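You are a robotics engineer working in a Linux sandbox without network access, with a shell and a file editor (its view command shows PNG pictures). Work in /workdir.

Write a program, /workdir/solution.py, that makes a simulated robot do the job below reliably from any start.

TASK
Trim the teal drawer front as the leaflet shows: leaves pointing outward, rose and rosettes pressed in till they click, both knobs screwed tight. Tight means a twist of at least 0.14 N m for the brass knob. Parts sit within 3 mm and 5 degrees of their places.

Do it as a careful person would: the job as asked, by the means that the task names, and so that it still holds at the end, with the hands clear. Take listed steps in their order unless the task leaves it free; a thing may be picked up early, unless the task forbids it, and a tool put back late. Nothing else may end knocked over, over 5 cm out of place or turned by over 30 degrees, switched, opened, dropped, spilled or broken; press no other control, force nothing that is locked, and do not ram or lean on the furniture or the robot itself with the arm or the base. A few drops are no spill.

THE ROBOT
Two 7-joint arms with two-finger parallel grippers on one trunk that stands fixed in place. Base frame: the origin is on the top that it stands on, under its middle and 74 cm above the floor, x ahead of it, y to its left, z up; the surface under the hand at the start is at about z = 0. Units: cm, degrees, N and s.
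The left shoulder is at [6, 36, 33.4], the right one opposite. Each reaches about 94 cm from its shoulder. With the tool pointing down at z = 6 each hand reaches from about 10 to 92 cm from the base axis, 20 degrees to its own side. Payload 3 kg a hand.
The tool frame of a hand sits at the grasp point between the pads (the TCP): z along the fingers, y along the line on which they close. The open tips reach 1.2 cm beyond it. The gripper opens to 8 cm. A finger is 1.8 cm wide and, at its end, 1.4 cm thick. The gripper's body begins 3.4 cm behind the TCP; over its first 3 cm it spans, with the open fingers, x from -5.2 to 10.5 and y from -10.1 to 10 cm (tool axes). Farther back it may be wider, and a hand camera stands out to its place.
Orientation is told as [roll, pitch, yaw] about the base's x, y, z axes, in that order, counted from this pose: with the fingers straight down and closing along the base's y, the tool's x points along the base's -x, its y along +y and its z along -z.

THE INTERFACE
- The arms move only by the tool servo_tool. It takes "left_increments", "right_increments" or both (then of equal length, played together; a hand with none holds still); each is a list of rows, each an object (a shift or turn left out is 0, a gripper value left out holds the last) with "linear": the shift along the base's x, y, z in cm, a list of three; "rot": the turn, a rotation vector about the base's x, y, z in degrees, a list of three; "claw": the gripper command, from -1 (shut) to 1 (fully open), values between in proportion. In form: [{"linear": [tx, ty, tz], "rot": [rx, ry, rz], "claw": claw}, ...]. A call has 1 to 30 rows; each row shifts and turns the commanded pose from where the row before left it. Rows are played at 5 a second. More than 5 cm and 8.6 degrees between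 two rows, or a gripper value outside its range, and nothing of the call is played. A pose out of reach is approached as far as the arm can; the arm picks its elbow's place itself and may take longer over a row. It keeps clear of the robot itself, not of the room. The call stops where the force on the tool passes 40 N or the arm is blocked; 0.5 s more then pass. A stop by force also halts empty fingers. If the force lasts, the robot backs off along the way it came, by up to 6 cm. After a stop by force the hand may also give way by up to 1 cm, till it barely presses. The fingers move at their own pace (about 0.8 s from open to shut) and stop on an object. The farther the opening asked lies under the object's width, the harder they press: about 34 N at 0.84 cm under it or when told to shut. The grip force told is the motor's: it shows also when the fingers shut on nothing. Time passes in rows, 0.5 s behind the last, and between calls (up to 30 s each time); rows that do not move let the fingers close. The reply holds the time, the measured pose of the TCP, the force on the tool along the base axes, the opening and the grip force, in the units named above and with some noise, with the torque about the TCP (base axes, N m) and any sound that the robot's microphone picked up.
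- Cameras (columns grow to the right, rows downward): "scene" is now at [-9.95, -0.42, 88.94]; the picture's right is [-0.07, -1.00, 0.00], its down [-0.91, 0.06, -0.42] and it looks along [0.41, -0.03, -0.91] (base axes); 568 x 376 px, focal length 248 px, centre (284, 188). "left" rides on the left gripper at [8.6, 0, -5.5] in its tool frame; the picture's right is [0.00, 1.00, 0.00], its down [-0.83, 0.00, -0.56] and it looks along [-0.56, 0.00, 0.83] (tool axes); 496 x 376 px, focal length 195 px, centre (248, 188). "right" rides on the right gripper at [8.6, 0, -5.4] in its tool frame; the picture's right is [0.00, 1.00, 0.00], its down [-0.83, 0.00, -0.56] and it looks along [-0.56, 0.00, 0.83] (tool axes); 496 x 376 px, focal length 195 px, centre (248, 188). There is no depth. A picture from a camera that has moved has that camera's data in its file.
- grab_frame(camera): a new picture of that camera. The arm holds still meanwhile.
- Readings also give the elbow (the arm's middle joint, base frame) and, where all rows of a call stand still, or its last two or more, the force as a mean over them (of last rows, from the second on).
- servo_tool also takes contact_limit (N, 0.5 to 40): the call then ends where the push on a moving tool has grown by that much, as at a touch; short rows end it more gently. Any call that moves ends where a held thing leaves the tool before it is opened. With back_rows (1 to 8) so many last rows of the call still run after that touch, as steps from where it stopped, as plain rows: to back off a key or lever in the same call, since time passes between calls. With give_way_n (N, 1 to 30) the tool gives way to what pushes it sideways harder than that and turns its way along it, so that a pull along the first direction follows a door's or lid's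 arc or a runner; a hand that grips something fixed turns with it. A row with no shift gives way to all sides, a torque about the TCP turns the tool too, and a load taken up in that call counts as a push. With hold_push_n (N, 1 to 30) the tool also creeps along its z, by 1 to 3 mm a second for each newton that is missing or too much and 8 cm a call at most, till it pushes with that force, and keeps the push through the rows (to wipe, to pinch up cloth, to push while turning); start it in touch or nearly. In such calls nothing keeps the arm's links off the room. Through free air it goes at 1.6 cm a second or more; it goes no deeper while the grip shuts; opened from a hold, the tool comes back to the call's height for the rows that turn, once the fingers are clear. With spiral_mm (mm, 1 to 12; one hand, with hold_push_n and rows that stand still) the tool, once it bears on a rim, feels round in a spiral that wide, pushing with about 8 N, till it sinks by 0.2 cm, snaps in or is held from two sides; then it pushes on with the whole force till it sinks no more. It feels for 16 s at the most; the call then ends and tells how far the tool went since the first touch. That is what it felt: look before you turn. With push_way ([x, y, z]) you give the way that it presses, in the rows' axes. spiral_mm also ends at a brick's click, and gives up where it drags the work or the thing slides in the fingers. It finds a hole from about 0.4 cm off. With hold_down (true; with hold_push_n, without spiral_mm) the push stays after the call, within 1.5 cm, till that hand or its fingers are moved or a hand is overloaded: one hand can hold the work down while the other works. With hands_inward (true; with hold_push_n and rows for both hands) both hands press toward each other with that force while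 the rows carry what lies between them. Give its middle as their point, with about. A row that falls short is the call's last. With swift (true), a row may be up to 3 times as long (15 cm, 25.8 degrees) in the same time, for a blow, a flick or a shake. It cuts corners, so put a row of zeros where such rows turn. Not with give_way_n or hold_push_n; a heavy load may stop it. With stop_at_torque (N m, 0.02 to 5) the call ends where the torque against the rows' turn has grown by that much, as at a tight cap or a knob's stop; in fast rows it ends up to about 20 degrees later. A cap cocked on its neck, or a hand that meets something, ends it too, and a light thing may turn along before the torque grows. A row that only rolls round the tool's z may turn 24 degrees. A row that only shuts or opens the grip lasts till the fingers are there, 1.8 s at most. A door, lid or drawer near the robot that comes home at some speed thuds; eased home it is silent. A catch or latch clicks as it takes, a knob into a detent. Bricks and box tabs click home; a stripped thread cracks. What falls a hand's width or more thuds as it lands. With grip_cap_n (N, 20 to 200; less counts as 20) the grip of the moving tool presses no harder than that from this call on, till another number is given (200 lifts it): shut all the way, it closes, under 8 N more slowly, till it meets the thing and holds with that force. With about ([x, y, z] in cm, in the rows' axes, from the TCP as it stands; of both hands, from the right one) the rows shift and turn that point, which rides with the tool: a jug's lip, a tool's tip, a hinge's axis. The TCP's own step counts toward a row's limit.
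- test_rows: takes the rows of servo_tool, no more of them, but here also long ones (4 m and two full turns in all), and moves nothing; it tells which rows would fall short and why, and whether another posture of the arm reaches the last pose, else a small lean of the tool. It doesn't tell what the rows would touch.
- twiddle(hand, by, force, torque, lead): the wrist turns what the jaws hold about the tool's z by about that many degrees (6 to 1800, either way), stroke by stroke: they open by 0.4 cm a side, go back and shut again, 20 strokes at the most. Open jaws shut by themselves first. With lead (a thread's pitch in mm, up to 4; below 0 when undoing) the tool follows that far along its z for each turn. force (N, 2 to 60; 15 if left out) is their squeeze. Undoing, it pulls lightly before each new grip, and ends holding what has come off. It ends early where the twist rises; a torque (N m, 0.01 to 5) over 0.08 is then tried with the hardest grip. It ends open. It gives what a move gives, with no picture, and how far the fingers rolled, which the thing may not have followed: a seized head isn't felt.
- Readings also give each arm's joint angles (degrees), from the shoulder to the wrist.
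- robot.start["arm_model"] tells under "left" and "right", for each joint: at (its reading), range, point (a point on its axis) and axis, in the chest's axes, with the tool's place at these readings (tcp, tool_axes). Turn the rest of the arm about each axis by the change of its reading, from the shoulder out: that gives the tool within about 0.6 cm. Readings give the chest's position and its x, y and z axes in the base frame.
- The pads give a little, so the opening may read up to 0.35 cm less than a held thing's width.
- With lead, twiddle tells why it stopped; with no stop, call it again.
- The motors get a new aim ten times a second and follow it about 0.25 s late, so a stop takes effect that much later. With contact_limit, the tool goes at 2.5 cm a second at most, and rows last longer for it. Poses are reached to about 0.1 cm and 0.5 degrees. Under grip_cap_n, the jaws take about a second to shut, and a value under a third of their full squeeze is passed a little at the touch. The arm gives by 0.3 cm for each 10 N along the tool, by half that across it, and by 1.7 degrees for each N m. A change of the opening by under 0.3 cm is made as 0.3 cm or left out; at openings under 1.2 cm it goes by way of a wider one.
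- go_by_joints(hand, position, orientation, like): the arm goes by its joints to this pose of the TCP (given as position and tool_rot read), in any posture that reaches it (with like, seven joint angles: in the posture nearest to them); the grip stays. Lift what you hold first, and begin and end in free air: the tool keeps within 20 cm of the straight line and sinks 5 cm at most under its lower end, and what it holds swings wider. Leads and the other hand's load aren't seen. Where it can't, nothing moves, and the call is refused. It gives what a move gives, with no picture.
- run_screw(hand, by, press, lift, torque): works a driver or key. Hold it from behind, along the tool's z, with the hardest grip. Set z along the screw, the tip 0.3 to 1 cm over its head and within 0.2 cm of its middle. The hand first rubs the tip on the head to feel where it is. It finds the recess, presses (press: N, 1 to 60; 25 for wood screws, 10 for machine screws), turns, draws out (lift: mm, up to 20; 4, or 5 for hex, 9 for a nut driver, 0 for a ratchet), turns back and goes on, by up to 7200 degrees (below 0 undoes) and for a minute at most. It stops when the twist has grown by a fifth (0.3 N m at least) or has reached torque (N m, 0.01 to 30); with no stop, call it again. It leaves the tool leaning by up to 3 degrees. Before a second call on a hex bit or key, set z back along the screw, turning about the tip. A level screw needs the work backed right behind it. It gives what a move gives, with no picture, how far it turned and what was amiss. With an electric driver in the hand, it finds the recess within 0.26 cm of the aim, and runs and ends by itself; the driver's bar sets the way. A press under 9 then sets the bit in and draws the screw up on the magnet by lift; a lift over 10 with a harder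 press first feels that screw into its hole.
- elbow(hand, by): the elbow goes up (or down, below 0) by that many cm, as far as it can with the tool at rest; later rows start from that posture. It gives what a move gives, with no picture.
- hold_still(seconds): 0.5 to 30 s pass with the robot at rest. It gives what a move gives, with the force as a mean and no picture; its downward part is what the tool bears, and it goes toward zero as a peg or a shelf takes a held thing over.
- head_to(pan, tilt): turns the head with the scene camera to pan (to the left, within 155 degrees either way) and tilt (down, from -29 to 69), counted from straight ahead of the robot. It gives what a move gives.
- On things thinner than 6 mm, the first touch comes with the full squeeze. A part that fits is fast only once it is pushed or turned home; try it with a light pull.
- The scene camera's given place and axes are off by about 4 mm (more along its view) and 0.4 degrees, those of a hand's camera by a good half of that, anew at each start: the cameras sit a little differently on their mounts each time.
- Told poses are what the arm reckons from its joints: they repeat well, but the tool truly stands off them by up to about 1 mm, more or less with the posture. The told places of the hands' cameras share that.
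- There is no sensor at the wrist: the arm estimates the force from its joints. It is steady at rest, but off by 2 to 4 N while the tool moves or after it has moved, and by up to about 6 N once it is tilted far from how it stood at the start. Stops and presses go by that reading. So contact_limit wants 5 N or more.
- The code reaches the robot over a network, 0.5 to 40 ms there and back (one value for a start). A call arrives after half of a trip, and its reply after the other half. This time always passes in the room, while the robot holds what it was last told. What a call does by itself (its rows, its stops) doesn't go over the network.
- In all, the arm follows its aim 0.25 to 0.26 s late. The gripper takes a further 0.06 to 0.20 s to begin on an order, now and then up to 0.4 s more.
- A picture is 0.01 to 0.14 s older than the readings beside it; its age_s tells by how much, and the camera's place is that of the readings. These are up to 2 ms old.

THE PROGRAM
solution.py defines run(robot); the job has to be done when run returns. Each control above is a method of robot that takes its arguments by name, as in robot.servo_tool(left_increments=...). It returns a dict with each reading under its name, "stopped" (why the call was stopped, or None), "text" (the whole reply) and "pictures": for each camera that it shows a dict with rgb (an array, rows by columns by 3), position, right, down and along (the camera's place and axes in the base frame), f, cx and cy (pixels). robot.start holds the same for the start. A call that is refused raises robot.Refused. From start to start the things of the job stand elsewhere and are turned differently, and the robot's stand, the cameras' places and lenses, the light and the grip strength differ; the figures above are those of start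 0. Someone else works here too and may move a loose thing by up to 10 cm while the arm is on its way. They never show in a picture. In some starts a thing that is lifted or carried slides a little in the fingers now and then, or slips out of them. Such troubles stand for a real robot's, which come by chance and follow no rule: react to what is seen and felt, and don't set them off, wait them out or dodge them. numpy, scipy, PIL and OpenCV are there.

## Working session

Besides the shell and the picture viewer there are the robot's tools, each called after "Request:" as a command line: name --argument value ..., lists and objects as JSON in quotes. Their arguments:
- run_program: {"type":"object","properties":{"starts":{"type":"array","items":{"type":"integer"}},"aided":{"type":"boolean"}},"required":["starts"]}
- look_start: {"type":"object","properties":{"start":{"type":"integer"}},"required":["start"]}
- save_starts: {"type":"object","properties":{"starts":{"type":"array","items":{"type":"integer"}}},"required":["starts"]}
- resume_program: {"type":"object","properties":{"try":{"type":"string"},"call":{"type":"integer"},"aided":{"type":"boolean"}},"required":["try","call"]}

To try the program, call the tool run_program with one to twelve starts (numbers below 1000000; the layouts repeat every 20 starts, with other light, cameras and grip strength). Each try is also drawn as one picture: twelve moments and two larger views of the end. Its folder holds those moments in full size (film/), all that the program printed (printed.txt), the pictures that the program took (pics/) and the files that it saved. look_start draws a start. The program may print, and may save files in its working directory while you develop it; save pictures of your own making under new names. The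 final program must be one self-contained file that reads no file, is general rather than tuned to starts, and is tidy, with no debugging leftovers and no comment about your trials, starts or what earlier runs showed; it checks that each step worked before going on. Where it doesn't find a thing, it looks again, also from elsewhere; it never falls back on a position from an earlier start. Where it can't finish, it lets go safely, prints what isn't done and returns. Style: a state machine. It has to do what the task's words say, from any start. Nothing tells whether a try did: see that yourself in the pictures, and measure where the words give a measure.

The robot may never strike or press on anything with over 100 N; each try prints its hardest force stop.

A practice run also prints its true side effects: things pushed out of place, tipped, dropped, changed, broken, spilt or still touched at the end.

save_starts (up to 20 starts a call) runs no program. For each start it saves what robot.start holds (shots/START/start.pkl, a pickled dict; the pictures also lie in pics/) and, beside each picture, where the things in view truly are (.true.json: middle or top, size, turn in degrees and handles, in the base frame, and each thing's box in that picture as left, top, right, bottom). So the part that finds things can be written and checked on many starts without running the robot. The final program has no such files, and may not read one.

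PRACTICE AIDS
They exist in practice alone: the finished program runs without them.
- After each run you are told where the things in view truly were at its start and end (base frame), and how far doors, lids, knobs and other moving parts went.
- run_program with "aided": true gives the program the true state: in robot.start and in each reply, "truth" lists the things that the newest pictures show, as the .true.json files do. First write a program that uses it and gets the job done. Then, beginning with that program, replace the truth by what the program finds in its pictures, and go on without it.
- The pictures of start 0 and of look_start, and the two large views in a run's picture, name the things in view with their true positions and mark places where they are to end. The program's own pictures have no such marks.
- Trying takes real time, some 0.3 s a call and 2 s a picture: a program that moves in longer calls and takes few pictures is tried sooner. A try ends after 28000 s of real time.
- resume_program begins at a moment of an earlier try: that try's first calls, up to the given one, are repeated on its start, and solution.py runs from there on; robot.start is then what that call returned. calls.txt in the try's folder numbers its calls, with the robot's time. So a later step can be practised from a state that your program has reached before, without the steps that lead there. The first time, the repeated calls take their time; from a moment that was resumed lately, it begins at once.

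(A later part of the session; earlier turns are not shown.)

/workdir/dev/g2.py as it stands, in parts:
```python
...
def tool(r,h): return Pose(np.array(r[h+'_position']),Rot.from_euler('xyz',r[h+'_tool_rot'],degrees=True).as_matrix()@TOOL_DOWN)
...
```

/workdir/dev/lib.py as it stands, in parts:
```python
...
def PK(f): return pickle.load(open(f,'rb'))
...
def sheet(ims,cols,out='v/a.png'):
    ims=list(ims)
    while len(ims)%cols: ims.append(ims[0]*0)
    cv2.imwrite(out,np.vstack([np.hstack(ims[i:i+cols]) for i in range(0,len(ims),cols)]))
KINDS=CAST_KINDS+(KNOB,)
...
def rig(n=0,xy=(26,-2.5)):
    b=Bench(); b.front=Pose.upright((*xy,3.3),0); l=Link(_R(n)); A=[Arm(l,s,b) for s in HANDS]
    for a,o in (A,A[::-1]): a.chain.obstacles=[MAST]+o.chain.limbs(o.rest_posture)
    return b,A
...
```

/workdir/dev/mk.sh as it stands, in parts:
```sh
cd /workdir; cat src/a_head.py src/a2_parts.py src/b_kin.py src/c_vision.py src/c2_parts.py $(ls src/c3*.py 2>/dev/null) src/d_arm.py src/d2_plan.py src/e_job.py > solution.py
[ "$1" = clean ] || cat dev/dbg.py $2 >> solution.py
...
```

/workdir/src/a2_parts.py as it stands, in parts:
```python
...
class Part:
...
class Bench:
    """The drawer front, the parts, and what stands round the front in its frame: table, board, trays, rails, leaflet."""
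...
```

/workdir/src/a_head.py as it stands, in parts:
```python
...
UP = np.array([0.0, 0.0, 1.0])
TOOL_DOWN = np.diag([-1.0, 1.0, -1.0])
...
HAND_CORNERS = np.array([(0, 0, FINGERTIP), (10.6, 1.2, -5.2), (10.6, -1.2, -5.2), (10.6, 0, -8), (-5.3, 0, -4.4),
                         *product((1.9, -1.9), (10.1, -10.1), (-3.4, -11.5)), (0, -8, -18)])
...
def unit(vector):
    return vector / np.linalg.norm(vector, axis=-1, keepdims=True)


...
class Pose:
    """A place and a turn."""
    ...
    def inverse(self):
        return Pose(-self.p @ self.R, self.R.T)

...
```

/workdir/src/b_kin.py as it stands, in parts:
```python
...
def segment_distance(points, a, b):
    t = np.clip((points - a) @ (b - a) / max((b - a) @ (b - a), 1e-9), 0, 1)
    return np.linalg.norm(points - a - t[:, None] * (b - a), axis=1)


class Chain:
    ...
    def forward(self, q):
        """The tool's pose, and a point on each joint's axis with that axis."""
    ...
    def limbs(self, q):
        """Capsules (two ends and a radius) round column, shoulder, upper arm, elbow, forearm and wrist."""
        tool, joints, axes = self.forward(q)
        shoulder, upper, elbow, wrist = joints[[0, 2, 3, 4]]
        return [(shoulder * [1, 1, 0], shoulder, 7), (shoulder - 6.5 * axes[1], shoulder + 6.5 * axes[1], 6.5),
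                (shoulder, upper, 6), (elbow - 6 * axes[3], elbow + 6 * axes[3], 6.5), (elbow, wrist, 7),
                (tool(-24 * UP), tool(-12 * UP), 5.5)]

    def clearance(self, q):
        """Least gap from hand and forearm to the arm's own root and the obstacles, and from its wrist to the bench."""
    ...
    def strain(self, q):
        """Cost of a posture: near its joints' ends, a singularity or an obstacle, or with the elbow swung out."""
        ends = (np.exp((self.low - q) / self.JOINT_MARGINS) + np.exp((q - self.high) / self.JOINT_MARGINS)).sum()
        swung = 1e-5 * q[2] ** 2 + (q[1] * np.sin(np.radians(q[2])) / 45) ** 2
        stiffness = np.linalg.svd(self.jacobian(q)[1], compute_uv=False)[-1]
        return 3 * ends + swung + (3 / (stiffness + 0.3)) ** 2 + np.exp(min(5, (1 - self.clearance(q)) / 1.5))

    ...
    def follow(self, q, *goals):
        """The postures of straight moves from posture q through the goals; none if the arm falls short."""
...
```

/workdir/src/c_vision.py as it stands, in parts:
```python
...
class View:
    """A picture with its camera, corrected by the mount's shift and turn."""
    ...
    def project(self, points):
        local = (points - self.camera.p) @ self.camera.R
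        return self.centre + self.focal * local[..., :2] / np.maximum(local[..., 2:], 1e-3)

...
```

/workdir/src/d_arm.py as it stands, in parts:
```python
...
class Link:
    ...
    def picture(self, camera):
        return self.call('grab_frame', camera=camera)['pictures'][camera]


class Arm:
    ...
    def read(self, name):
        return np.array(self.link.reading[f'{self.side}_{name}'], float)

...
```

```bash
cd /workdir; cat > dev/data.py <<'E'
exec(open('/workdir/dev/lib.py').read())
KN={k.name:k for k in KINDS}
def unpack(p):
    v=View(p[0]); v.camera=Pose(*p[1]); return v
def records(pattern='runs/019_start*'):
    out=[]
    for d in sorted(glob.glob('/workdir/'+pattern)):
        D=PK(d+'/data.pkl')
        for i,r in enumerate(D):
            if r['what']=='drop': r['id']=d[-2:]+'.%d'%i; r['ref']=D[0]['views']; out.append(r)
    return out
def bench_of(r):
    b=Bench(); b.front=Pose(*r['front']); b.loose=[Part(KN[n],Pose(p,R)) for n,p,R in r['parts']]; return b
E
python3 - <<'E'
exec(open('/workdir/dev/data.py').read())
R=records()
for k in KINDS:
    print(k.name)
    for r in R:
        if r['kind']==k.name:
            t=r['target']; b=bench_of(r)
            if t: print('  ',r['id'],b.front.inverse()(t['centre']).round(1),'yaw',t['yaw'],'tilt',t['tilt'],(np.array(t['foot_top_z'])-3.3).round(1),'rolled %.0f'%np.linalg.norm((r['at']-t['centre'])[:2]),len(r['views']))
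            else: print('  ',r['id'],'none',r['at'].round())
E
grep -h "DEV\|TROUBLE" runs/019*/log.txt | cut -c1-150
```

```text
leaf
   20.2 [5.4 6.6 0.9] yaw -73.0 tilt 39 [-0.6  2.4] rolled 3 4
   20.3 [-5.8  7.3  1. ] yaw 85.0 tilt 0 [0. 2.] rolled 5 4
   21.2 [ 13.5 -10.6  -0.8] yaw 120.0 tilt 90 [-2.8  1.1] rolled 7 4
   22.2 [3.4 5.  0.9] yaw -58.0 tilt 0 [0. 2.] rolled 4 4
   22.3 [16.4 22.6 -0.9] yaw 25.0 tilt 180 [-1.8  0.2] rolled 6 4
   23.2 [-3.4 12.2  0.9] yaw -21.0 tilt 39 [-0.6  2.4] rolled 3 4
   23.3 [ 7.2 13.9  1. ] yaw 55.0 tilt 0 [0. 2.] rolled 4 4
   24.2 [ 1.2 12.   1. ] yaw -40.0 tilt 0 [0. 2.] rolled 0 4
   25.2 [13.3 19.  -0.8] yaw 0.0 tilt 0 [-1.8  0.2] rolled 0 4
   26.2 [ 7.5 14.2  1. ] yaw -39.0 tilt 0 [0. 2.] rolled 5 4
   27.2 [17.  26.1 -0.9] yaw -126.0 tilt 180 [-1.8  0.2] rolled 5 4
long moulding
   20.8 [11.3 38.5  0.3] yaw -65.0 tilt 130 [-0.9  1.6] rolled 6 4
   20.9 [ 2.8 35.8  0.5] yaw 10.0 tilt 0 [-0.6  1.6] rolled 4 0
   21.7 [-11.   18.9  -1.1] yaw 7.0 tilt 91 [-3.3  1.1] rolled 3 4
   21.8 [ 2.7 21.9  0.2] yaw 0.0 tilt 64 [-0.9  1.3] rolled 1 4
   22.7 [ 6.5 20.2 -0.9] yaw 0.0 tilt 133 [-2.1  0.4] rolled 3 4
   22.8 [ 0.  30.8  0.4] yaw -14.0 tilt 180 [-0.6  1.6] rolled 1 4
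   23.7 [-8.1 22.5 -0.9] yaw -28.0 tilt 13 [-3.6  1.9] rolled 2 4
   23.8 [ 5.3 33.6  0.5] yaw 16.0 tilt 180 [-0.6  1.6] rolled 3 4
   24.7 [-1.4 19.8 -0.9] yaw 0.0 tilt 130 [-2.1  0.4] rolled 3 4
   25.6 [ 7.6 26.6  0.1] yaw 14.0 tilt 90 [-0.6  0.8] rolled 3 4
   25.7 [ 2.1 16.5  0.9] yaw -43.0 tilt 130 [-0.3  2.2] rolled 1 4
   26.4 [13.1 30.3 -0.1] yaw 1.0 tilt 6 [-2.   1.8] rolled 2 4
   26.5 [3.6 4.9 1.1] yaw -73.0 tilt 0 [0.  2.2] rolled 0 4
   27.5 [-18.8   2.7  -2.7] yaw 67.0 tilt 90 [-3.3 -1.9] rolled 8 4
   27.6 [-0.3 27.1  0.2] yaw -2.0 tilt 130 [-0.9  1.6] rolled 2 4
short moulding
   20.10 [ 6.2 20.1 -0.9] yaw 0.0 tilt 42 [-2.1  0.4] rolled 5 4
   20.11 [-4.6 23.1  0.5] yaw 91.0 tilt 0 [-0.6  1.6] rolled 4 4
   21.9 [ 9.5 30.3  0.5] yaw 0.0 tilt 0 [-0.6  1.6] rolled 5 4
   21.10 [-1.4 23.6 -0.3] yaw 0.0 tilt 0 [-1.4  0.8] rolled 2 4
   22.9 [-1.7 28.4 -0.4] yaw 0.0 tilt 0 [-1.4  0.8] rolled 0 4
   23.9 [-1.3 28.5 -0.3] yaw 0.0 tilt 0 [-1.4  0.8] rolled 0 0
   23.10 [12.  -2.  -1.1] yaw -88.0 tilt 90 [-1.8 -0.4] rolled 6 4
   24.8 [4.6 1.  1.1] yaw 0.0 tilt 0 [0.  2.2] rolled 2 4
   24.9 [13.7 13.8 -0.7] yaw 0.0 tilt 0 [-1.8  0.4] rolled 3 4
   25.8 [-2.8 32.3  0.5] yaw 1.0 tilt 0 [-0.6  1.6] rolled 1 0
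   25.9 [-1.5 23.4 -0.3] yaw -2.0 tilt 0 [-1.4  0.8] rolled 2 4
   26.6 [ 5.4 24.4  0.5] yaw 1.0 tilt 0 [-0.6  1.6] rolled 0 4
   26.7 [-0.2  9.9  1.1] yaw -2.0 tilt 12 [-0.8  3. ] rolled 0 4
   27.7 [-1.4 28.7 -0.4] yaw -2.0 tilt 0 [-1.4  0.8] rolled 0 4
   27.8 [-1.4 23.6 -0.4] yaw 0.0 tilt 0 [-1.4  0.8] rolled 2 4
rose
   20.1 [  2.1 -12.2   1.7] yaw -88.0 tilt 0 [0.  3.4] rolled 4 4
   21.1 [  7.7 -14.1   1.7] yaw -90.0 tilt 21 [-0.9  4.2] rolled 1 4
   22.1 [ 11.6 -28.2   1.3] yaw -116.0 tilt 136 [-1.6  4.4] rolled 8 4
   23.1 [  1.9 -14.9   1.7] yaw -90.0 tilt 0 [0.  3.4] rolled 3 4
   24.1 [  2.1 -19.7   0.9] yaw 152.0 tilt 129 [-2.6  4.4] rolled 1 4
   25.1 [-10.5 -24.4  -0. ] yaw 72.0 tilt 143 [-3.3  3.4] rolled 12 4
   26.1 [  6.3 -28.7   1.3] yaw -157.0 tilt 144 [-2.   4.5] rolled 5 4
   27.1 [ -2.6 -25.5   1.2] yaw -99.0 tilt 144 [-2.   4.6] rolled 6 4
rosette
   20.4 [ -0.9 -22.5   0.7] yaw -94.0 tilt 31 [-1.6  2.9] rolled 1 0
   20.5 [  2.2 -23.9   0. ] yaw -90.0 tilt 0 [-1.4  1.3] rolled 0 4
   20.6 [ -5.4 -30.9   0. ] yaw -90.0 tilt 0 [-1.4  1.3] rolled 0 4
   20.7 [  5.3 -28.4   0.8] yaw -89.0 tilt 0 [-0.6  2.1] rolled 2 4
   21.3 [-3.5  5.2  1.3] yaw -94.0 tilt 31 [-0.9  3.4] rolled 1 4
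   21.4 [ -5.7 -23.9  -0. ] yaw -90.0 tilt 0 [-1.4  1.3] rolled 1 4
   21.5 [ -0.  -26.9   0.8] yaw -90.0 tilt 0 [-0.6  2.1] rolled 2 4
   21.6 [ -5.7 -30.9  -0. ] yaw -90.0 tilt 0 [-1.4  1.3] rolled 1 2
   22.4 [ -2.6 -10.6   1.2] yaw -94.0 tilt 31 [-1.   3.5] rolled 1 4
   22.5 [ 14.1 -19.4  -0.5] yaw -91.0 tilt 0 [-1.8  0.9] rolled 5 4
   22.6 [ -6.4 -20.6  -0.6] yaw -92.0 tilt 32 [-2.5  1.4] rolled 4 4
   23.4 [ -2.3 -28.7   0.8] yaw -90.0 tilt 0 [-0.6  2.1] rolled 0 4
   23.5 [25.2 -4.3 -1.2] yaw -77.0 tilt 88 [-3.3  1. ] rolled 16 2
   23.6 [ -5.6 -38.   -0. ] yaw -90.0 tilt 0 [-1.4  1.3] rolled 0 4
   24.3 [-8.4 -3.8  1.4] yaw -90.0 tilt 0 [0.  2.7] rolled 0 4
   24.4 [ -5.3 -28.5   0.8] yaw -90.0 tilt 0 [-0.6  2.1] rolled 2 4
   24.5 [ -5.3 -24.   -0. ] yaw -90.0 tilt 0 [-1.4  1.3] rolled 0 0
   24.6 [ -5.5 -29.7   0.7] yaw -89.0 tilt 31 [-1.5  2.8] rolled 11 4
   25.3 [-3.5  5.6  1.4] yaw -90.0 tilt 0 [0.  2.7] rolled 0 4
   25.4 [ -5.2 -29.8   0.8] yaw -119.0 tilt 0 [-0.6  2.1] rolled 5 0
   25.5 [ 6.  -9.9  0.6] yaw -91.0 tilt 0 [-0.8  1.9] rolled 0 4
   26.3 [ -7.7 -14.1   1.3] yaw -88.0 tilt 31 [-0.9  3.4] rolled 2 4
   27.3 [  0.3 -13.8   1.3] yaw -88.0 tilt 0 [0.  2.7] rolled 5 4
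   27.4 [ 18.6 -15.3  -0.6] yaw -120.0 tilt 31 [-2.7  1.6] rolled 7 4
knob
   20.12 [ 12.5 -19.4   0.3] yaw -163.0 tilt 180 [-1.8  2.4] rolled 5 4
   20.13 [ 15.  -28.6   0.3] yaw -147.0 tilt 180 [-1.8  2.4] rolled 4 4
   21.11 [ 8.1 10.2  2.1] yaw -90.0 tilt 0 [0.  4.2] rolled 5 4
   21.12 [ 17.9 -28.8   0.3] yaw -90.0 tilt 0 [-1.8  2.4] rolled 0 4
   22.10 [11.7 -5.4  0.3] yaw 151.0 tilt 153 [-2.4  3.2] rolled 4 4
   22.11 [  2.8 -32.6   1.4] yaw -89.0 tilt 0 [-0.6  3.6] rolled 0 4
   23.11 [ 22.  -36.9   0.3] yaw -90.0 tilt 0 [-1.8  2.4] rolled 2 4
   23.12 [  6.6 -34.2   1.5] yaw 105.0 tilt 180 [-0.6  3.6] rolled 6 4
   24.10 [ 10.9 -14.7   0.3] yaw -89.0 tilt 0 [-1.8  2.4] rolled 1 4
   24.11 [ 14.2 -28.4  -0.5] yaw -125.0 tilt 78 [-3.  2.] rolled 6 4
   25.10 [-3.8 -6.6  2.1] yaw -91.0 tilt 0 [0.  4.2] rolled 5 4
   25.11 [  9.6 -27.6   1.5] yaw -90.0 tilt 0 [-0.6  3.6] rolled 0 4
   26.8 [-13.1  11.5  -2. ] yaw -91.0 tilt 78 [-4.1  0.2] rolled 5 4
   26.9 [ 13.2 -19.8   0.3] yaw -91.0 tilt 0 [-1.8  2.4] rolled 2 4
   27.9 [ 13.9 -27.1  -0.6] yaw -132.0 tilt 78 [-3.  2.] rolled 7 4
   27.10 [  6.3 -22.8   1.4] yaw -90.0 tilt 0 [-0.6  3.6] rolled 2 4
DEV2 the right arm finds no way to [ 26. -23.  12.]
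TROUBLE grasp rosette0 Trouble('the fingers met something above the rosette')
DEV the fingers met something above the rosette
TROUBLE grasp rosette0 Trouble('the left arm falls short of [ 20. -33.   6.]')
DEV the left arm falls short of [ 20. -33.   6.]
DEV2 the left arm finds no way to [30. 32. 12.]
TROUBLE grasp rosette1 Trouble('the left arm falls short of [ 20. -31.   7.]')
DEV the left arm falls short of [ 20. -31.   7.]
TROUBLE approach rosette1 Trouble('the right arm finds no way to [ 20. -38.  10.]')
DEV the right arm finds no way to [ 20. -38.  10.]
TROUBLE grasp short1 Trouble('the fingers met something above the short moulding')
DEV the fingers met something above the short moulding
TROUBLE grasp short1 Trouble('the fingers met something above the short moulding')
DEV the fingers met something above the short moulding
TROUBLE grasp rosette1 Trouble('the left arm falls short of [ 20. -36.   7.]')
DEV the left arm falls short of [ 20. -36.   7.]
TROUBLE grasp short1 Trouble('the fingers met something above the short moulding')
DEV the fingers met something above the short moulding
DEV2 the left arm finds no way to [25. 32. 11.]
TROUBLE grasp rosette1 Trouble('the fingers met something above the rosette')
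DEV the fingers met something above the rosette
DEV2 the left arm finds no way to [ 24. -15.  11.]
TROUBLE carry rosette2 Trouble('the part slipped out of the left hand')
DEV the part slipped out of the left hand
DEV2 the right arm finds no way to [ 27. -26.  12.]
TROUBLE release rosette2 Trouble('the left arm was stopped: stopped in row 2 (left hand): the force on the tool passed its limit at 40 N (the readings
DEV the left arm was stopped: stopped in row 2 (left hand): the force on the tool passed its limit at 40 N (the readings are from after the stop); the
DEV2 the left arm finds no way to [30. 33. 12.]
TROUBLE grasp short2 Trouble('the fingers met something above the short moulding')
DEV the fingers met something above the short moulding
TROUBLE inspect short4 Trouble('the top of the short moulding is 1.0 cm off')
DEV the top of the short moulding is 1.0 cm off
DEV the part slipped out of the left hand
TROUBLE grasp short3 Trouble('the fingers met something above the short moulding')
DEV the fingers met something above the short moulding
TROUBLE grasp short3 Trouble('the fingers met something above the short moulding')
DEV the fingers met something above the short moulding
```

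```bash
cd /workdir && for p in "falls short of" "finds no way to \[ 20" "TROUBLE release" "TROUBLE inspect"; do grep -h -B7 "TROUBLE.*$p\|^$p" runs/019*/log.txt | cut -c1-260 | grep -v picture; echo ======; done; grep -h -B3 "DEV2" runs/019*/log.txt | cut -c1-200
```

```text
227  360.4 go_by l 34.66 -31.14 9.85 | -0.1 -7.8 -150.0 F 0.0 -1.5 1.6 g 4.3 0.0 [32, 61, 47, 79, -39, 57, -66]  
228  362.1 servo l 21.31 -33.39 9.88 | 0.4 -7.9 -150.0 F 0.5 -1.6 0.8 g 4.3 0.2   
HOVER [-0.13  0.09  0.  ] -0.0 0.83
230  363.3 servo l 20.78 -33.49 8.15 | 0.0 -8.5 -150.0 F -0.6 -0.7 1.5 g 4.3 0.1   
231  364.0 servo l 20.76 -33.48 8.04 | 0.0 -8.5 -150.0 F -1.2 -0.7 1.6 g 4.3 0.1   
232  364.7 servo l 20.77 -33.48 8.05 | 0.0 -8.5 -150.0 F -1.1 -0.6 1.6 g 4.3 0.0   
TROUBLE grasp rosette0 Trouble('the left arm falls short of [ 20. -33.   6.]')
--
164  268.7 go_by l 33.69 -27.3 9.78 | 0.0 0.0 -180.0 F 1.1 3.4 -1.1 g 4.25 0.0 [32, 52, 43, 91, -42, 54, -91]  
165  270.4 servo l 22.24 -30.85 9.69 | 0.0 0.0 -179.5 F 2.1 2.2 -0.5 g 4.25 0.0   
HOVER [-0.06 -0.03  0.  ] 0.3 0.86
167  271.6 servo l 21.06 -31.28 7.59 | 0.0 0.0 -179.5 F 3.7 4.3 -0.8 g 4.25 0.0   
168  272.3 servo l 21.07 -31.27 7.61 | 0.0 0.0 -179.5 F 3.6 4.4 -0.8 g 4.25 0.1   
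169  273.0 servo l 21.07 -31.27 7.61 | 0.0 0.0 -179.5 F 3.5 4.3 -0.8 g 4.25 0.1   
TROUBLE grasp rosette1 Trouble('the left arm falls short of [ 20. -31.   7.]')
--
255  414.8 go_by l 35.08 -35.34 10.06 | 0.0 -15.0 -149.7 F -0.2 -0.6 0.7 g 4.27 0.1 [36, 69, 50, 65, -35, 61, -72]  
256  416.6 servo l 20.25 -35.63 9.99 | 0.1 -14.9 -149.8 F -1.3 -0.6 -0.5 g 4.27 0.2   
HOVER [ 0.03 -0.07  0.  ] 0.3 0.84
258  417.3 servo l 20.28 -35.69 9.43 | 0.1 -15.0 -149.8 F -1.5 -0.2 -0.3 g 4.27 0.1   
259  418.0 servo l 20.26 -35.69 9.41 | 0.0 -15.0 -149.8 F -1.6 -0.3 -0.4 g 4.27 0.1   
260  418.7 servo l 20.26 -35.67 9.28 | 0.0 -15.0 -149.9 F -1.8 0.1 -0.4 g 4.27 0.1   
TROUBLE grasp rosette1 Trouble('the left arm falls short of [ 20. -36.   7.]')
======
257  442.4 servo r 21.23 -38.76 10.03 | -0.4 -14.2 120.4 F 0.4 0.4 0.4 g 4.3 0.1   
258  443.5 go_by r 30.46 -42.86 14.36 | -10.2 -2.2 121.9 F -0.8 1.1 -0.5 g 4.3 0.1 [-7, -2, -24, 155, -158, -25, 8]  
259  444.2 go_by r 29.82 -42.51 14.07 | -10.3 -3.1 121.9 F -0.4 0.5 -0.3 g 4.3 0.0 [-8, -2, -24, 156, -157, -25, 6]  
   REFUSED go_by_joints it found no way there; nothing moved [ 20.4 -38.4  10. ] [  -5.    6.  -27.  164. -157.  -25.    6.]
260  445.1 go_by r 25.22 -40.35 11.64 | -5.3 -9.2 121.4 F 0.5 0.0 1.0 g 4.3 0.1 [-8, 2, -24, 160, -157, -25, 6]  
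   REFUSED go_by_joints it found no way there; nothing moved [ 20.4 -38.4  10. ] [  -5.    6.  -27.  164. -157.  -25.    6.]
261  446.2 servo r 21.21 -38.69 10.24 | -0.8 -13.8 120.4 F 1.5 0.7 -0.1 g 4.3 0.2   
TROUBLE approach rosette1 Trouble('the right arm finds no way to [ 20. -38.  10.]')
======
273  415.7 servo l 37.04 -7.46 5.17 | 0.1 -7.7 -120.3 F -2.7 0.5 1.5 g 2.78 34.2  {'contact_limit': 6} stopped in row 12 (left hand): TOUCH
INSERT [ 0.07 -0.02  0.36]
274  421.6 servo l 36.82 -7.41 5.2 | 1.1 -7.8 -120.1 F -1.0 0.5 0.3 g 2.78 33.8  {'hold_push_n': 10, 'push_way': [0, 0, -1], 'spiral_mm': 4} the left tool went since the first touch: [-0.23, 0.08, 0.04] | stopped in row 3 (left hand): it sank and bears again, 
SPIRAL [-0.15  0.03  0.39]
275  424.2 servo l 36.87 -7.47 5.01 | 1.2 -7.8 -120.0 F -5.2 8.4 27.9 g 2.78 34.6  {'hold_push_n': 28, 'push_way': [0, 0, -1]} heard: snap
276  425.6 servo l 36.86 -7.45 5.0 | 1.1 -7.8 -120.0 F -1.2 0.6 2.0 g 4.0 0.1   
277  426.6 servo l 36.83 -7.43 4.71 | 1.0 -7.8 -119.9 F -1.6 -1.0 0.8 g 3.97 0.1   stops so far: 1, the hardest at 40 N | stopped in row 2 (left hand): the force on the tool passed its limit at 40 N (the readings are from after the stop); the commanded pose is
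TROUBLE release rosette2 Trouble('the left arm was stopped: stopped in row 2 (left hand): the force on the tool passed its limit at 40 N (the readings are from after the stop); the commanded pose is now the measured one')
======
398  626.6 servo r 30.97 2.62 7.0 | -0.5 0.6 1.8 F -0.9 -1.5 -0.9 g 0.0 20.1   
399  628.0 servo r 30.97 2.67 6.95 | -0.5 0.5 1.8 F -0.9 -1.4 0.3 g 0.0 19.6  {'contact_limit': 6} stopped in row 4 (right hand): TOUCH
400  630.1 servo r 31.0 2.71 6.91 | -0.4 0.2 1.8 F -5.5 -4.6 16.9 g 0.0 19.4  {'hold_push_n': 15, 'push_way': [0, 0, -1]} 
401  631.0 servo r 31.01 2.69 6.94 | -0.3 0.6 1.7 F -0.7 -0.4 2.5 g 0.0 19.7   
402  632.2 servo r 31.0 2.71 6.96 | -0.4 0.6 1.7 F -0.4 -0.8 0.5 g 0.0 19.5  {'contact_limit': 6} stopped in row 3 (right hand): TOUCH
403  633.2 servo r 30.95 2.53 9.85 | -0.4 0.6 1.7 F 0.0 -0.6 -1.3 g 0.0 19.8   
FEEL 1.02
TROUBLE inspect short4 Trouble('the top of the short moulding is 1.0 cm off')
======
   REFUSED go_by_joints it found no way there; nothing moved [ 25.9 -22.7  12.2] [ -92.   23.  123.  168.  145.   -9. -186.]
180  270.5 go_by r 29.37 -22.71 12.88 | -4.2 -21.5 70.4 F 0.6 0.9 -0.2 g 8.0 0.0 [-94, 20, 130, 167, 130, -9, -166]  
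181  271.4 servo r 27.55 -22.74 12.41 | -2.1 -21.7 70.0 F 0.2 0.5 0.6 g 8.0 0.1   
DEV2 the right arm finds no way to [ 26. -23.  12.]
--
377  582.7 go_by l 36.05 33.99 13.42 | 7.6 -20.9 -45.5 F 1.4 0.8 0.2 g 8.0 0.0 [-116, 14, 125, 160, 141, -8, -178]  
   REFUSED go_by_joints it found no way there; nothing moved [29.7 31.7 12. ] [-116.   21.  124.  168.  147.   -8. -185.]
378  583.8 servo l 31.29 32.32 12.37 | 2.1 -21.9 -45.2 F 1.5 2.3 -0.6 g 8.0 0.1   
DEV2 the left arm finds no way to [30. 32. 12.]
--
   REFUSED go_by_joints it found no way there; nothing moved [25.  32.3 11.2] [ 90.   8. -42. 164. 144. -24. -27.]
411  648.2 go_by l 27.38 27.84 11.96 | -5.0 -16.0 71.1 F -0.5 0.9 -0.2 g 7.97 0.0 [79, 4, -30, 161, 143, -24, -25]  
412  649.3 servo l 25.86 30.64 11.49 | -1.8 -20.0 70.7 F 0.2 -2.5 1.1 g 7.97 0.1   
DEV2 the left arm finds no way to [25. 32. 11.]
--
   REFUSED go_by_joints it found no way there; nothing moved [ 25.5 -24.5  20.1] [109.  28. -37. 108.   5.  49.  76.]
   REFUSED go_by_joints it found no way there; nothing moved [ 25.7 -21.3  16.1] [111.  31. -39. 112.   5.  48.  85.]
   REFUSED go_by_joints it found no way there; nothing moved [ 25.8 -19.6  14.3] [112.  32. -40. 114.   5.  48.  90.]
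DEV2 the left arm finds no way to [ 24. -15.  11.]
--
   REFUSED go_by_joints it found no way there; nothing moved [ 26.8 -26.1  12.3] [ -96.   28.  117.  169.  140.  -13. -190.]
251  374.2 go_by r 30.28 -26.8 12.91 | -4.2 -20.6 70.0 F 3.0 -0.3 1.0 g 7.97 0.1 [-96, 26, 120, 167, 129, -13, -177]  
252  375.2 servo r 28.74 -26.42 12.62 | -2.3 -21.4 70.2 F 2.8 -1.3 0.9 g 7.97 0.1   
DEV2 the right arm finds no way to [ 27. -26.  12.]
--
421  630.7 go_by l 33.04 34.35 12.68 | 4.0 -21.4 -44.8 F -1.5 2.0 -0.2 g 8.0 0.1 [-116, 19, 121, 164, 144, -9, -185]  stops so far: 1, the hardest at 40 N
   REFUSED go_by_joints it found no way there; nothing moved [29.9 32.9 12. ] [-116.   23.  121.  168.  144.   -9. -186.]
422  631.6 servo l 31.42 33.55 12.37 | 2.1 -21.8 -44.9 F -2.2 0.9 0.4 g 8.0 0.0   stops so far: 1, the hardest at 40 N
DEV2 the left arm finds no way to [30. 33. 12.]
```

```bash
cd /workdir && sed -n '/^262 /,/^279 /p' runs/019_start25/log.txt | cut -c1-220; sed -n 275,279p runs/019_start25/calls.txt | cut -c1-300; cat > dev/k2.py <<'E'
exec(open('/workdir/dev/lib.py').read())
b,A=rig(0); L,R=A
def gaps(arm,q):
    c=arm.chain; tool, joints, axes = c.forward(q)
    elbow, wrist = joints[[3, 4]]; forearm=unit(elbow-wrist)
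    balls = np.vstack([tool(HAND_CORNERS), tool(np.outer([-8, -16, -24], UP)), wrist - 8.5 * axes[5] + np.outer([0, 7, 14], forearm), wrist + 6 * axes[5], elbow])
    radii = np.r_[np.full(len(HAND_CORNERS), 1.0), np.full(3, 5.5), np.full(4, 4.5), 10]
    caps=c.limbs(q)[:3]+c.obstacles; names=['col','sh','up','mast','ocol','osh','oup','oel','ofore','owr']
    out=[]
    for n,(a,b_,r) in zip(names,caps):
        g=segment_distance(balls,a,b_)-r-radii
        if n in names[:3]: g=g[:-1]
        out.append((round(g.min(),1),n,int(g.argmin()),balls[g.argmin()].round().tolist()))
    return sorted(out)[:3]
def at(arm,p,rot,q):
    g=Pose(np.array(p,float),Rot.from_euler('xyz',rot,degrees=True).as_matrix()@TOOL_DOWN); q=arm.chain.follow(np.array(q,float),g)[-1]
    print(arm.side,p,q.round(),'strain %.1f'%arm.chain.strain(q),gaps(arm,q))
print('stuck')
at(L,(20.77,-33.48,8.05),(0,-8.5,-150),[32,61,47,79,-39,57,-66])
at(L,(21.07,-31.27,7.6),(0,0,-179.5),[32,52,43,91,-42,54,-91])
at(L,(20.26,-35.67,9.28),(0,-15,-149.9),[36,69,50,65,-35,61,-72])
at(R,(21.21,-38.69,10.24),(-.8,-13.8,120.4),[-8,2,-24,160,-157,-25,6])
at(R,(27.55,-22.74,12.41),(-2.1,-21.7,70),[-94,20,130,167,130,-9,-166])
at(L,(31.29,32.32,12.37),(2.1,-21.9,-45.2),[-116,14,125,160,141,-8,-178])
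at(L,(25.86,30.64,11.49),(-1.8,-20,70.7),[79,4,-30,161,143,-24,-25])
print('ok')
for f in glob.glob('runs/01[489]*/p*.pkl'):
    r=PK(f)['last']; s=list(PK(f)['pictures'])[0]
    if s=='scene': continue
    arm=A[s=='right']; q=np.array(r[s+'_joint angles'])
    g=gaps(arm,q)
    if g[0][0]<2.0: print(f[5:30],q.round(),g[:2])
E
python3 dev/k2.py | cut -c1-250 | head -40
```

```text
262  400.1 servo l 25.36 -35.49 6.42 | 0.1 -8.2 -119.9 F -1.1 0.7 1.8 g 4.29 0.1   
263  400.8 servo l 25.4 -35.5 6.47 | -0.3 -8.1 -119.9 F -2.6 -0.1 0.4 g 4.29 0.0   
264  402.6 servo l 25.52 -35.54 4.22 | 0.1 -7.8 -120.0 F -1.8 -0.4 0.2 g 4.29 0.0  {'contact_limit': 10} 
265  404.0 servo l 25.51 -35.54 4.21 | 0.1 -7.8 -120.0 F -1.8 -0.5 0.2 g 2.82 34.2   
266  405.6 servo l 25.49 -35.52 5.43 | 0.1 -7.8 -120.0 F -1.7 -0.3 -0.6 g 2.82 33.7   
267  407.1 servo l 25.44 -35.47 9.88 | -0.3 -8.1 -119.9 F -2.3 -0.7 -2.4 g 2.82 33.9   
268   picture p056_rosette2
HOLES [[0.01, 0.07, 0.0]]
269  410.4 servo l 36.95 -7.53 9.94 | 0.0 -8.2 -120.0 F -0.8 0.7 -0.3 g 2.78 34.0   
270   picture p057_rosette2
271  411.3 servo l 36.99 -7.44 9.86 | 0.0 -8.1 -120.0 F -0.9 0.5 -1.0 g 2.78 33.6   
272  412.6 servo l 37.04 -7.44 6.17 | 0.1 -7.7 -120.3 F -2.6 1.5 -0.8 g 2.78 33.5   
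273  415.7 servo l 37.04 -7.46 5.17 | 0.1 -7.7 -120.3 F -2.7 0.5 1.5 g 2.78 34.2  {'contact_limit': 6} stopped in row 12 (left hand): TOUCH
INSERT [ 0.07 -0.02  0.36]
274  421.6 servo l 36.82 -7.41 5.2 | 1.1 -7.8 -120.1 F -1.0 0.5 0.3 g 2.78 33.8  {'hold_push_n': 10, 'push_way': [0, 0, -1], 'spiral_mm': 4} the left tool went since the first touch: [-0.23, 0.08, 0.04] | stopped in row 
SPIRAL [-0.15  0.03  0.39]
275  424.2 servo l 36.87 -7.47 5.01 | 1.2 -7.8 -120.0 F -5.2 8.4 27.9 g 2.78 34.6  {'hold_push_n': 28, 'push_way': [0, 0, -1]} heard: snap
276  425.6 servo l 36.86 -7.45 5.0 | 1.1 -7.8 -120.0 F -1.2 0.6 2.0 g 4.0 0.1   
277  426.6 servo l 36.83 -7.43 4.71 | 1.0 -7.8 -119.9 F -1.6 -1.0 0.8 g 3.97 0.1   stops so far: 1, the hardest at 40 N | stopped in row 2 (left hand): the force on the tool passed its limit at 40 N (the readings are fro
TROUBLE release rosette2 Trouble('the left arm was stopped: stopped in row 2 (left hand): the force on the tool passed its limit at 40 N (the readings are from after the stop); the commanded pose is now the measured one'
DEV the left arm was stopped: stopped in row 2 (left hand): the force on the tool passed its limit at 40 N (the readings are from after the stop); the commanded pose is now the measured one
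278  427.5 servo l 36.85 -7.42 4.72 | 1.0 -7.8 -120.0 F -1.6 -0.4 1.4 g 5.98 0.0   stops so far: 1, the hardest at 40 N
279  429.2 servo l 36.83 -7.39 9.95 | 1.0 -7.8 -119.9 F -0.4 1.5 -0.6 g 5.98 0.0   stops so far: 1, the hardest at 40 N
275 424.2 s servo_tool
276 425.6 s servo_tool
277 426.6 s servo_tool
278 427.5 s servo_tool
279 429.2 s servo_tool
stuck
left (20.77, -33.48, 8.05) [ 40.  59.  47.  87. -41.  51. -53.] strain 1.9 [(np.float64(1.3), 'osh', 17, [16.0, -22.0, 29.0]), (np.float64(2.8), 'ocol', 4, [17.0, -36.0, 13.0]), (np.float64(6.9), 'oup', 16, [24.0, -32.0, 32.0])]
left (21.07, -31.27, 7.6) [ 43.  54.  42.  90. -44.  53. -79.] strain 1.7 [(np.float64(1.2), 'osh', 17, [14.0, -21.0, 28.0]), (np.float64(2.8), 'ocol', 4, [16.0, -31.0, 12.0]), (np.float64(4.4), 'oup', 16, [21.0, -31.0, 32.0])]
left (20.26, -35.67, 9.28) [ 39.  63.  50.  83. -38.  50. -57.] strain 2.5 [(np.float64(0.8), 'osh', 17, [17.0, -24.0, 30.0]), (np.float64(3.0), 'ocol', 4, [17.0, -38.0, 15.0]), (np.float64(6.3), 'oup', 17, [17.0, -24.0, 30.0])]
right (21.21, -38.69, 10.24) [  -7.    5.  -24.  164. -158.  -25.    7.] strain 2.9 [(np.float64(1.1), 'col', 9, [12.0, -43.0, 14.0]), (np.float64(6.6), 'sh', 10, [13.0, -45.0, 22.0]), (np.float64(7.9), 'up', 16, [24.0, -44.0, 34.0])]
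right (27.55, -22.74, 12.41) [ -94.   22.  130.  169.  131.   -8. -166.] strain 3.6 [(np.float64(0.6), 'sh', 16, [24.0, -31.0, 35.0]), (np.float64(2.4), 'up', 19, [12.0, -28.0, 44.0]), (np.float64(3.3), 'col', 19, [12.0, -28.0, 44.0])]
left (31.29, 32.32, 12.37) [-117.   20.  126.  167.  142.   -8. -179.] strain 3.1 [(np.float64(0.7), 'sh', 16, [24.0, 38.0, 35.0]), (np.float64(6.0), 'col', 16, [24.0, 38.0, 35.0]), (np.float64(7.0), 'up', 16, [24.0, 38.0, 35.0])]
left (25.86, 30.64, 11.49) [ 79.   6. -30. 163. 142. -25. -24.] strain 1.7 [(np.float64(2.1), 'col', 10, [15.0, 32.0, 23.0]), (np.float64(4.7), 'sh', 10, [15.0, 32.0, 23.0]), (np.float64(7.7), 'up', 10, [15.0, 32.0, 23.0])]
ok
014_start25/p048_short9.p [ 114.    3.  -89.  161.  156.   -7. -132.] [(np.float64(1.7), 'sh', 16, [25.0, 31.0, 33.0]), (np.float64(6.0), 'col', 3, [19.0, 31.0, 15.0])]
019_start27/p067_long3.pk [ 136.   22.  -57.  142. -148.   -9. -172.] [(np.float64(-0.6), 'mast', 8, [2.0, -4.0, 19.0]), (np.float64(11.7), 'sh', 19, [15.0, 11.0, 42.0])]
019_start27/p084_short3.p [-102.   10.  129.  164.  150.   -2. -170.] [(np.float64(1.8), 'sh', 16, [25.0, 31.0, 33.0]), (np.float64(6.8), 'col', 16, [25.0, 31.0, 33.0])]
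019_start27/p049_rosette2 [ 49.  53.  33.  82. -33.  55. -29.] [(np.float64(0.4), 'osh', 17, [17.0, -25.0, 30.0]), (np.float64(3.4), 'ocol', 12, [16.0, -30.0, 21.0])]
019_start27/p069_long3.pk [   3.   21.   70.  152.  -14.   41. -138.] [(np.float64(1.1), 'mast', 9, [3.0, -6.0, 13.0]), (np.float64(9.9), 'sh', 19, [9.0, 12.0, 44.0])]
019_start27/p068_long3.pk [  56.    0.   21.  164.  -11.   23. -202.] [(np.float64(-0.2), 'mast', 6, [3.0, 4.0, 20.0]), (np.float64(7.9), 'sh', 19, [2.0, 16.0, 42.0])]
019_start27/p066_long3.pk [  84.    5.    2.  158.   81.   16. -128.] [(np.float64(0.7), 'mast', 17, [7.0, -2.0, 33.0]), (np.float64(13.3), 'col', 20, [8.0, 11.0, 28.0])]
019_start27/p048_rosette2 [ 49.  53.  34.  82. -33.  55. -29.] [(np.float64(0.5), 'osh', 17, [17.0, -24.0, 30.0]), (np.float64(3.5), 'ocol', 12, [16.0, -30.0, 21.0])]
014_start21/p050_short10. [148.   7. -88. 167. 135.  -8. -74.] [(np.float64(0.8), 'sh', 16, [20.0, 23.0, 33.0]), (np.float64(6.3), 'col', 1, [14.0, 24.0, 12.0])]
018_start2/p031_rosette5. [  48.   54.   35.   82.  -33.   56. -119.] [(np.float64(0.5), 'osh', 17, [17.0, -25.0, 30.0]), (np.float64(4.6), 'ocol', 17, [17.0, -25.0, 30.0])]
018_start2/p034_rosette6. [-99.  20.  89. 162. 145. -22. -66.] [(np.float64(1.9), 'col', 7, [15.0, -39.0, 13.0]), (np.float64(2.2), 'sh', 13, [17.0, -43.0, 28.0])]
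018_start2/p030_rosette5. [  48.   53.   34.   82.  -34.   55. -119.] [(np.float64(0.7), 'osh', 17, [17.0, -24.0, 30.0]), (np.float64(4.8), 'ocol', 17, [17.0, -24.0, 30.0])]
014_start22/p030_rosette5 [  63.    9.  -86.  163. -152.  -19.   84.] [(np.float64(1.8), 'sh', 16, [25.0, -40.0, 34.0]), (np.float64(2.9), 'col', 5, [17.0, -35.0, 13.0])]
019_start21/p050_rosette1 [  30.   64.   65.   91.  -62.   75. -181.] [(np.float64(1.2), 'osh', 16, [20.0, -31.0, 35.0]), (np.float64(1.5), 'ocol', 6, [11.0, -28.0, 22.0])]
019_start21/p049_rosette1 [ 44.  52.  40.  88. -47.  50.  57.] [(np.float64(0.6), 'ocol', 8, [14.0, -39.0, 22.0]), (np.float64(1.1), 'osh', 17, [15.0, -21.0, 30.0])]
019_start21/p044_rosette1 [ 41.  52.  44.  92. -42.  54. -80.] [(np.float64(1.2), 'osh', 17, [15.0, -21.0, 30.0]), (np.float64(4.0), 'ocol', 4, [17.0, -31.0, 14.0])]
019_start21/p058_rosette1 [ 76.  42.  -3.  94. -21.  26.  47.] [(np.float64(1.1), 'osh', 17, [14.0, -22.0, 27.0]), (np.float64(1.9), 'ocol', 8, [16.0, -39.0, 22.0])]
019_start21/p036_rosette1 [ 58.  47.  17.  86. -17.  50.  81.] [(np.float64(1.8), 'osh', 17, [19.0, -24.0, 30.0]), (np.float64(4.3), 'ocol', 2, [18.0, -33.0, 15.0])]
019_start21/p035_rosette1 [ 59.  46.  16.  87. -16.  49.  81.] [(np.float64(1.5), 'osh', 17, [18.0, -24.0, 30.0]), (np.float64(3.9), 'ocol', 2, [17.0, -33.0, 15.0])]
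019_start21/p013_rose0.pk [ 57.  63.  29.  60. -29.  63.  25.] [(np.float64(0.8), 'osh', 18, [18.0, -24.0, 32.0]), (np.float64(2.6), 'ocol', 17, [19.0, -30.0, 30.0])]
019_start21/p014_rose0.pk [ 58.  64.  28.  57. -28.  65.  24.] [(np.float64(0.5), 'osh', 18, [17.0, -24.0, 32.0]), (np.float64(2.3), 'ocol', 17, [19.0, -31.0, 30.0])]
019_start21/p020_rose0.pk [ 96.  38. -32. 103.  -2.  53. 114.] [(np.float64(1.6), 'mast', 21, [8.0, 11.0, 54.0]), (np.float64(4.0), 'osh', 17, [18.0, -20.0, 31.0])]
019_start21/p060_rosette1 [  59.   63.   26.   52.  -12.   87. -147.] [(np.float64(1.7), 'osh', 18, [19.0, -26.0, 37.0]), (np.float64(3.7), 'ocol', 17, [21.0, -32.0, 36.0])]
019_start21/p099_short1.p [ 126.   33.  -73.  147. -158.  -28. -100.] [(np.float64(1.9), 'mast', 21, [1.0, 16.0, 59.0]), (np.float64(8.1), 'sh', 10, [17.0, 23.0, 23.0])]
019_start21/p059_rosette1 [  40.   58.   48.   79.  -48.   71. -194.] [(np.float64(1.3), 'osh', 17, [18.0, -24.0, 33.0]), (np.float64(3.4), 'ocol', 6, [16.0, -31.0, 23.0])]
019_start21/p051_rosette1 [  36.   61.   54.   82.  -29.   70. -110.] [(np.float64(1.7), 'osh', 17, [19.0, -24.0, 35.0]), (np.float64(2.1), 'ocol', 9, [15.0, -40.0, 15.0])]
018_start4/p034_rosette6. [ 49.  47.  29.  91. -28.  50. -91.] [(np.float64(1.6), 'osh', 17, [17.0, -22.0, 30.0]), (np.float64(6.2), 'ocol', 17, [17.0, -22.0, 30.0])]
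018_start4/p035_rosette6. [ 49.  47.  30.  91. -28.  50. -91.] [(np.float64(1.7), 'osh', 17, [17.0, -22.0, 31.0]), (np.float64(6.4), 'ocol', 17, [17.0, -22.0, 31.0])]
014_start23/p029_rosette5 [  93.   10.  -74.  163. -157.  -24.  -31.] [(np.float64(1.9), 'sh', 16, [23.0, -27.0, 34.0]), (np.float64(3.6), 'col', 4, [16.0, -31.0, 15.0])]
014_start23/p054_knob11.p [ 142.   17. -115.  170.   43.   23. -208.] [(np.float64(1.6), 'sh', 18, [21.0, -34.0, 38.0]), (np.float64(3.0), 'up', 19, [17.0, -35.0, 43.0])]
014_start23/p030_rosette5 [  95.   11.  -76.  163. -156.  -24.  -32.] [(np.float64(1.9), 'sh', 16, [23.0, -27.0, 34.0]), (np.float64(3.6), 'col', 4, [16.0, -31.0, 15.0])]Exception ignored on flushing sys.stdout:
BrokenPipeError: [Errno 32] Broken pipe
```

```bash
cd /workdir && python3 - <<'E'
s=open('src/b_kin.py').read()
s=s.replace("np.exp(min(5, (1 - self.clearance(q)) / 1.5))","np.exp(min(5, (2.7 - self.clearance(q)) / 1.2))")
open('src/b_kin.py','w').write(s)
E
cat >> dev/data.py <<'E'
def crop(v,c,r,size=200,draw=None):
    px=v.project(np.array(c,float)); s=size/2/(r*v.focal/np.linalg.norm(v.camera.p-c))
    M=np.array([[-s,0,size/2+s*px[0]],[0,-s,size/2+s*px[1]]])
    im=cv2.warpAffine(v.picture['rgb'][...,::-1],M,(size,size),flags=cv2.INTER_CUBIC)
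    if draw is not None:
        for pts,col in draw:
            for p in pts@M[:,:2].T+M[:,2]: cv2.circle(im,(int(p[0]+.5),int(p[1]+.5)),0,col,-1)
    return im
def strip(r,size=190,draw=None,text=''):
    k=KN[r['kind']]; ims=[]
    for i in range(4):
        if i<len(r['views']):
            v=unpack(r['views'][i]); ims.append(crop(v,r['target']['centre'],k.length/2+1.6,size,draw and draw(v)))
        else: ims.append(np.zeros((size,size,3),np.uint8))
    cv2.putText(ims[0],r['id']+' t%d '%r['target']['tilt']+text,(3,14),0,.45,(0,0,255),1)
    return np.hstack(ims)
E
python3 - <<'E'
exec(open('/workdir/dev/data.py').read())
R={r['id']:r for r in records()}
ids='20.2 21.2 22.3 25.2 22.1 25.1 23.5 22.6 20.7 27.4 26.8 22.10 20.10 23.10'.split()
sheet([strip(R[i]) for i in ids],2)
E
```

```text
(no output)
```

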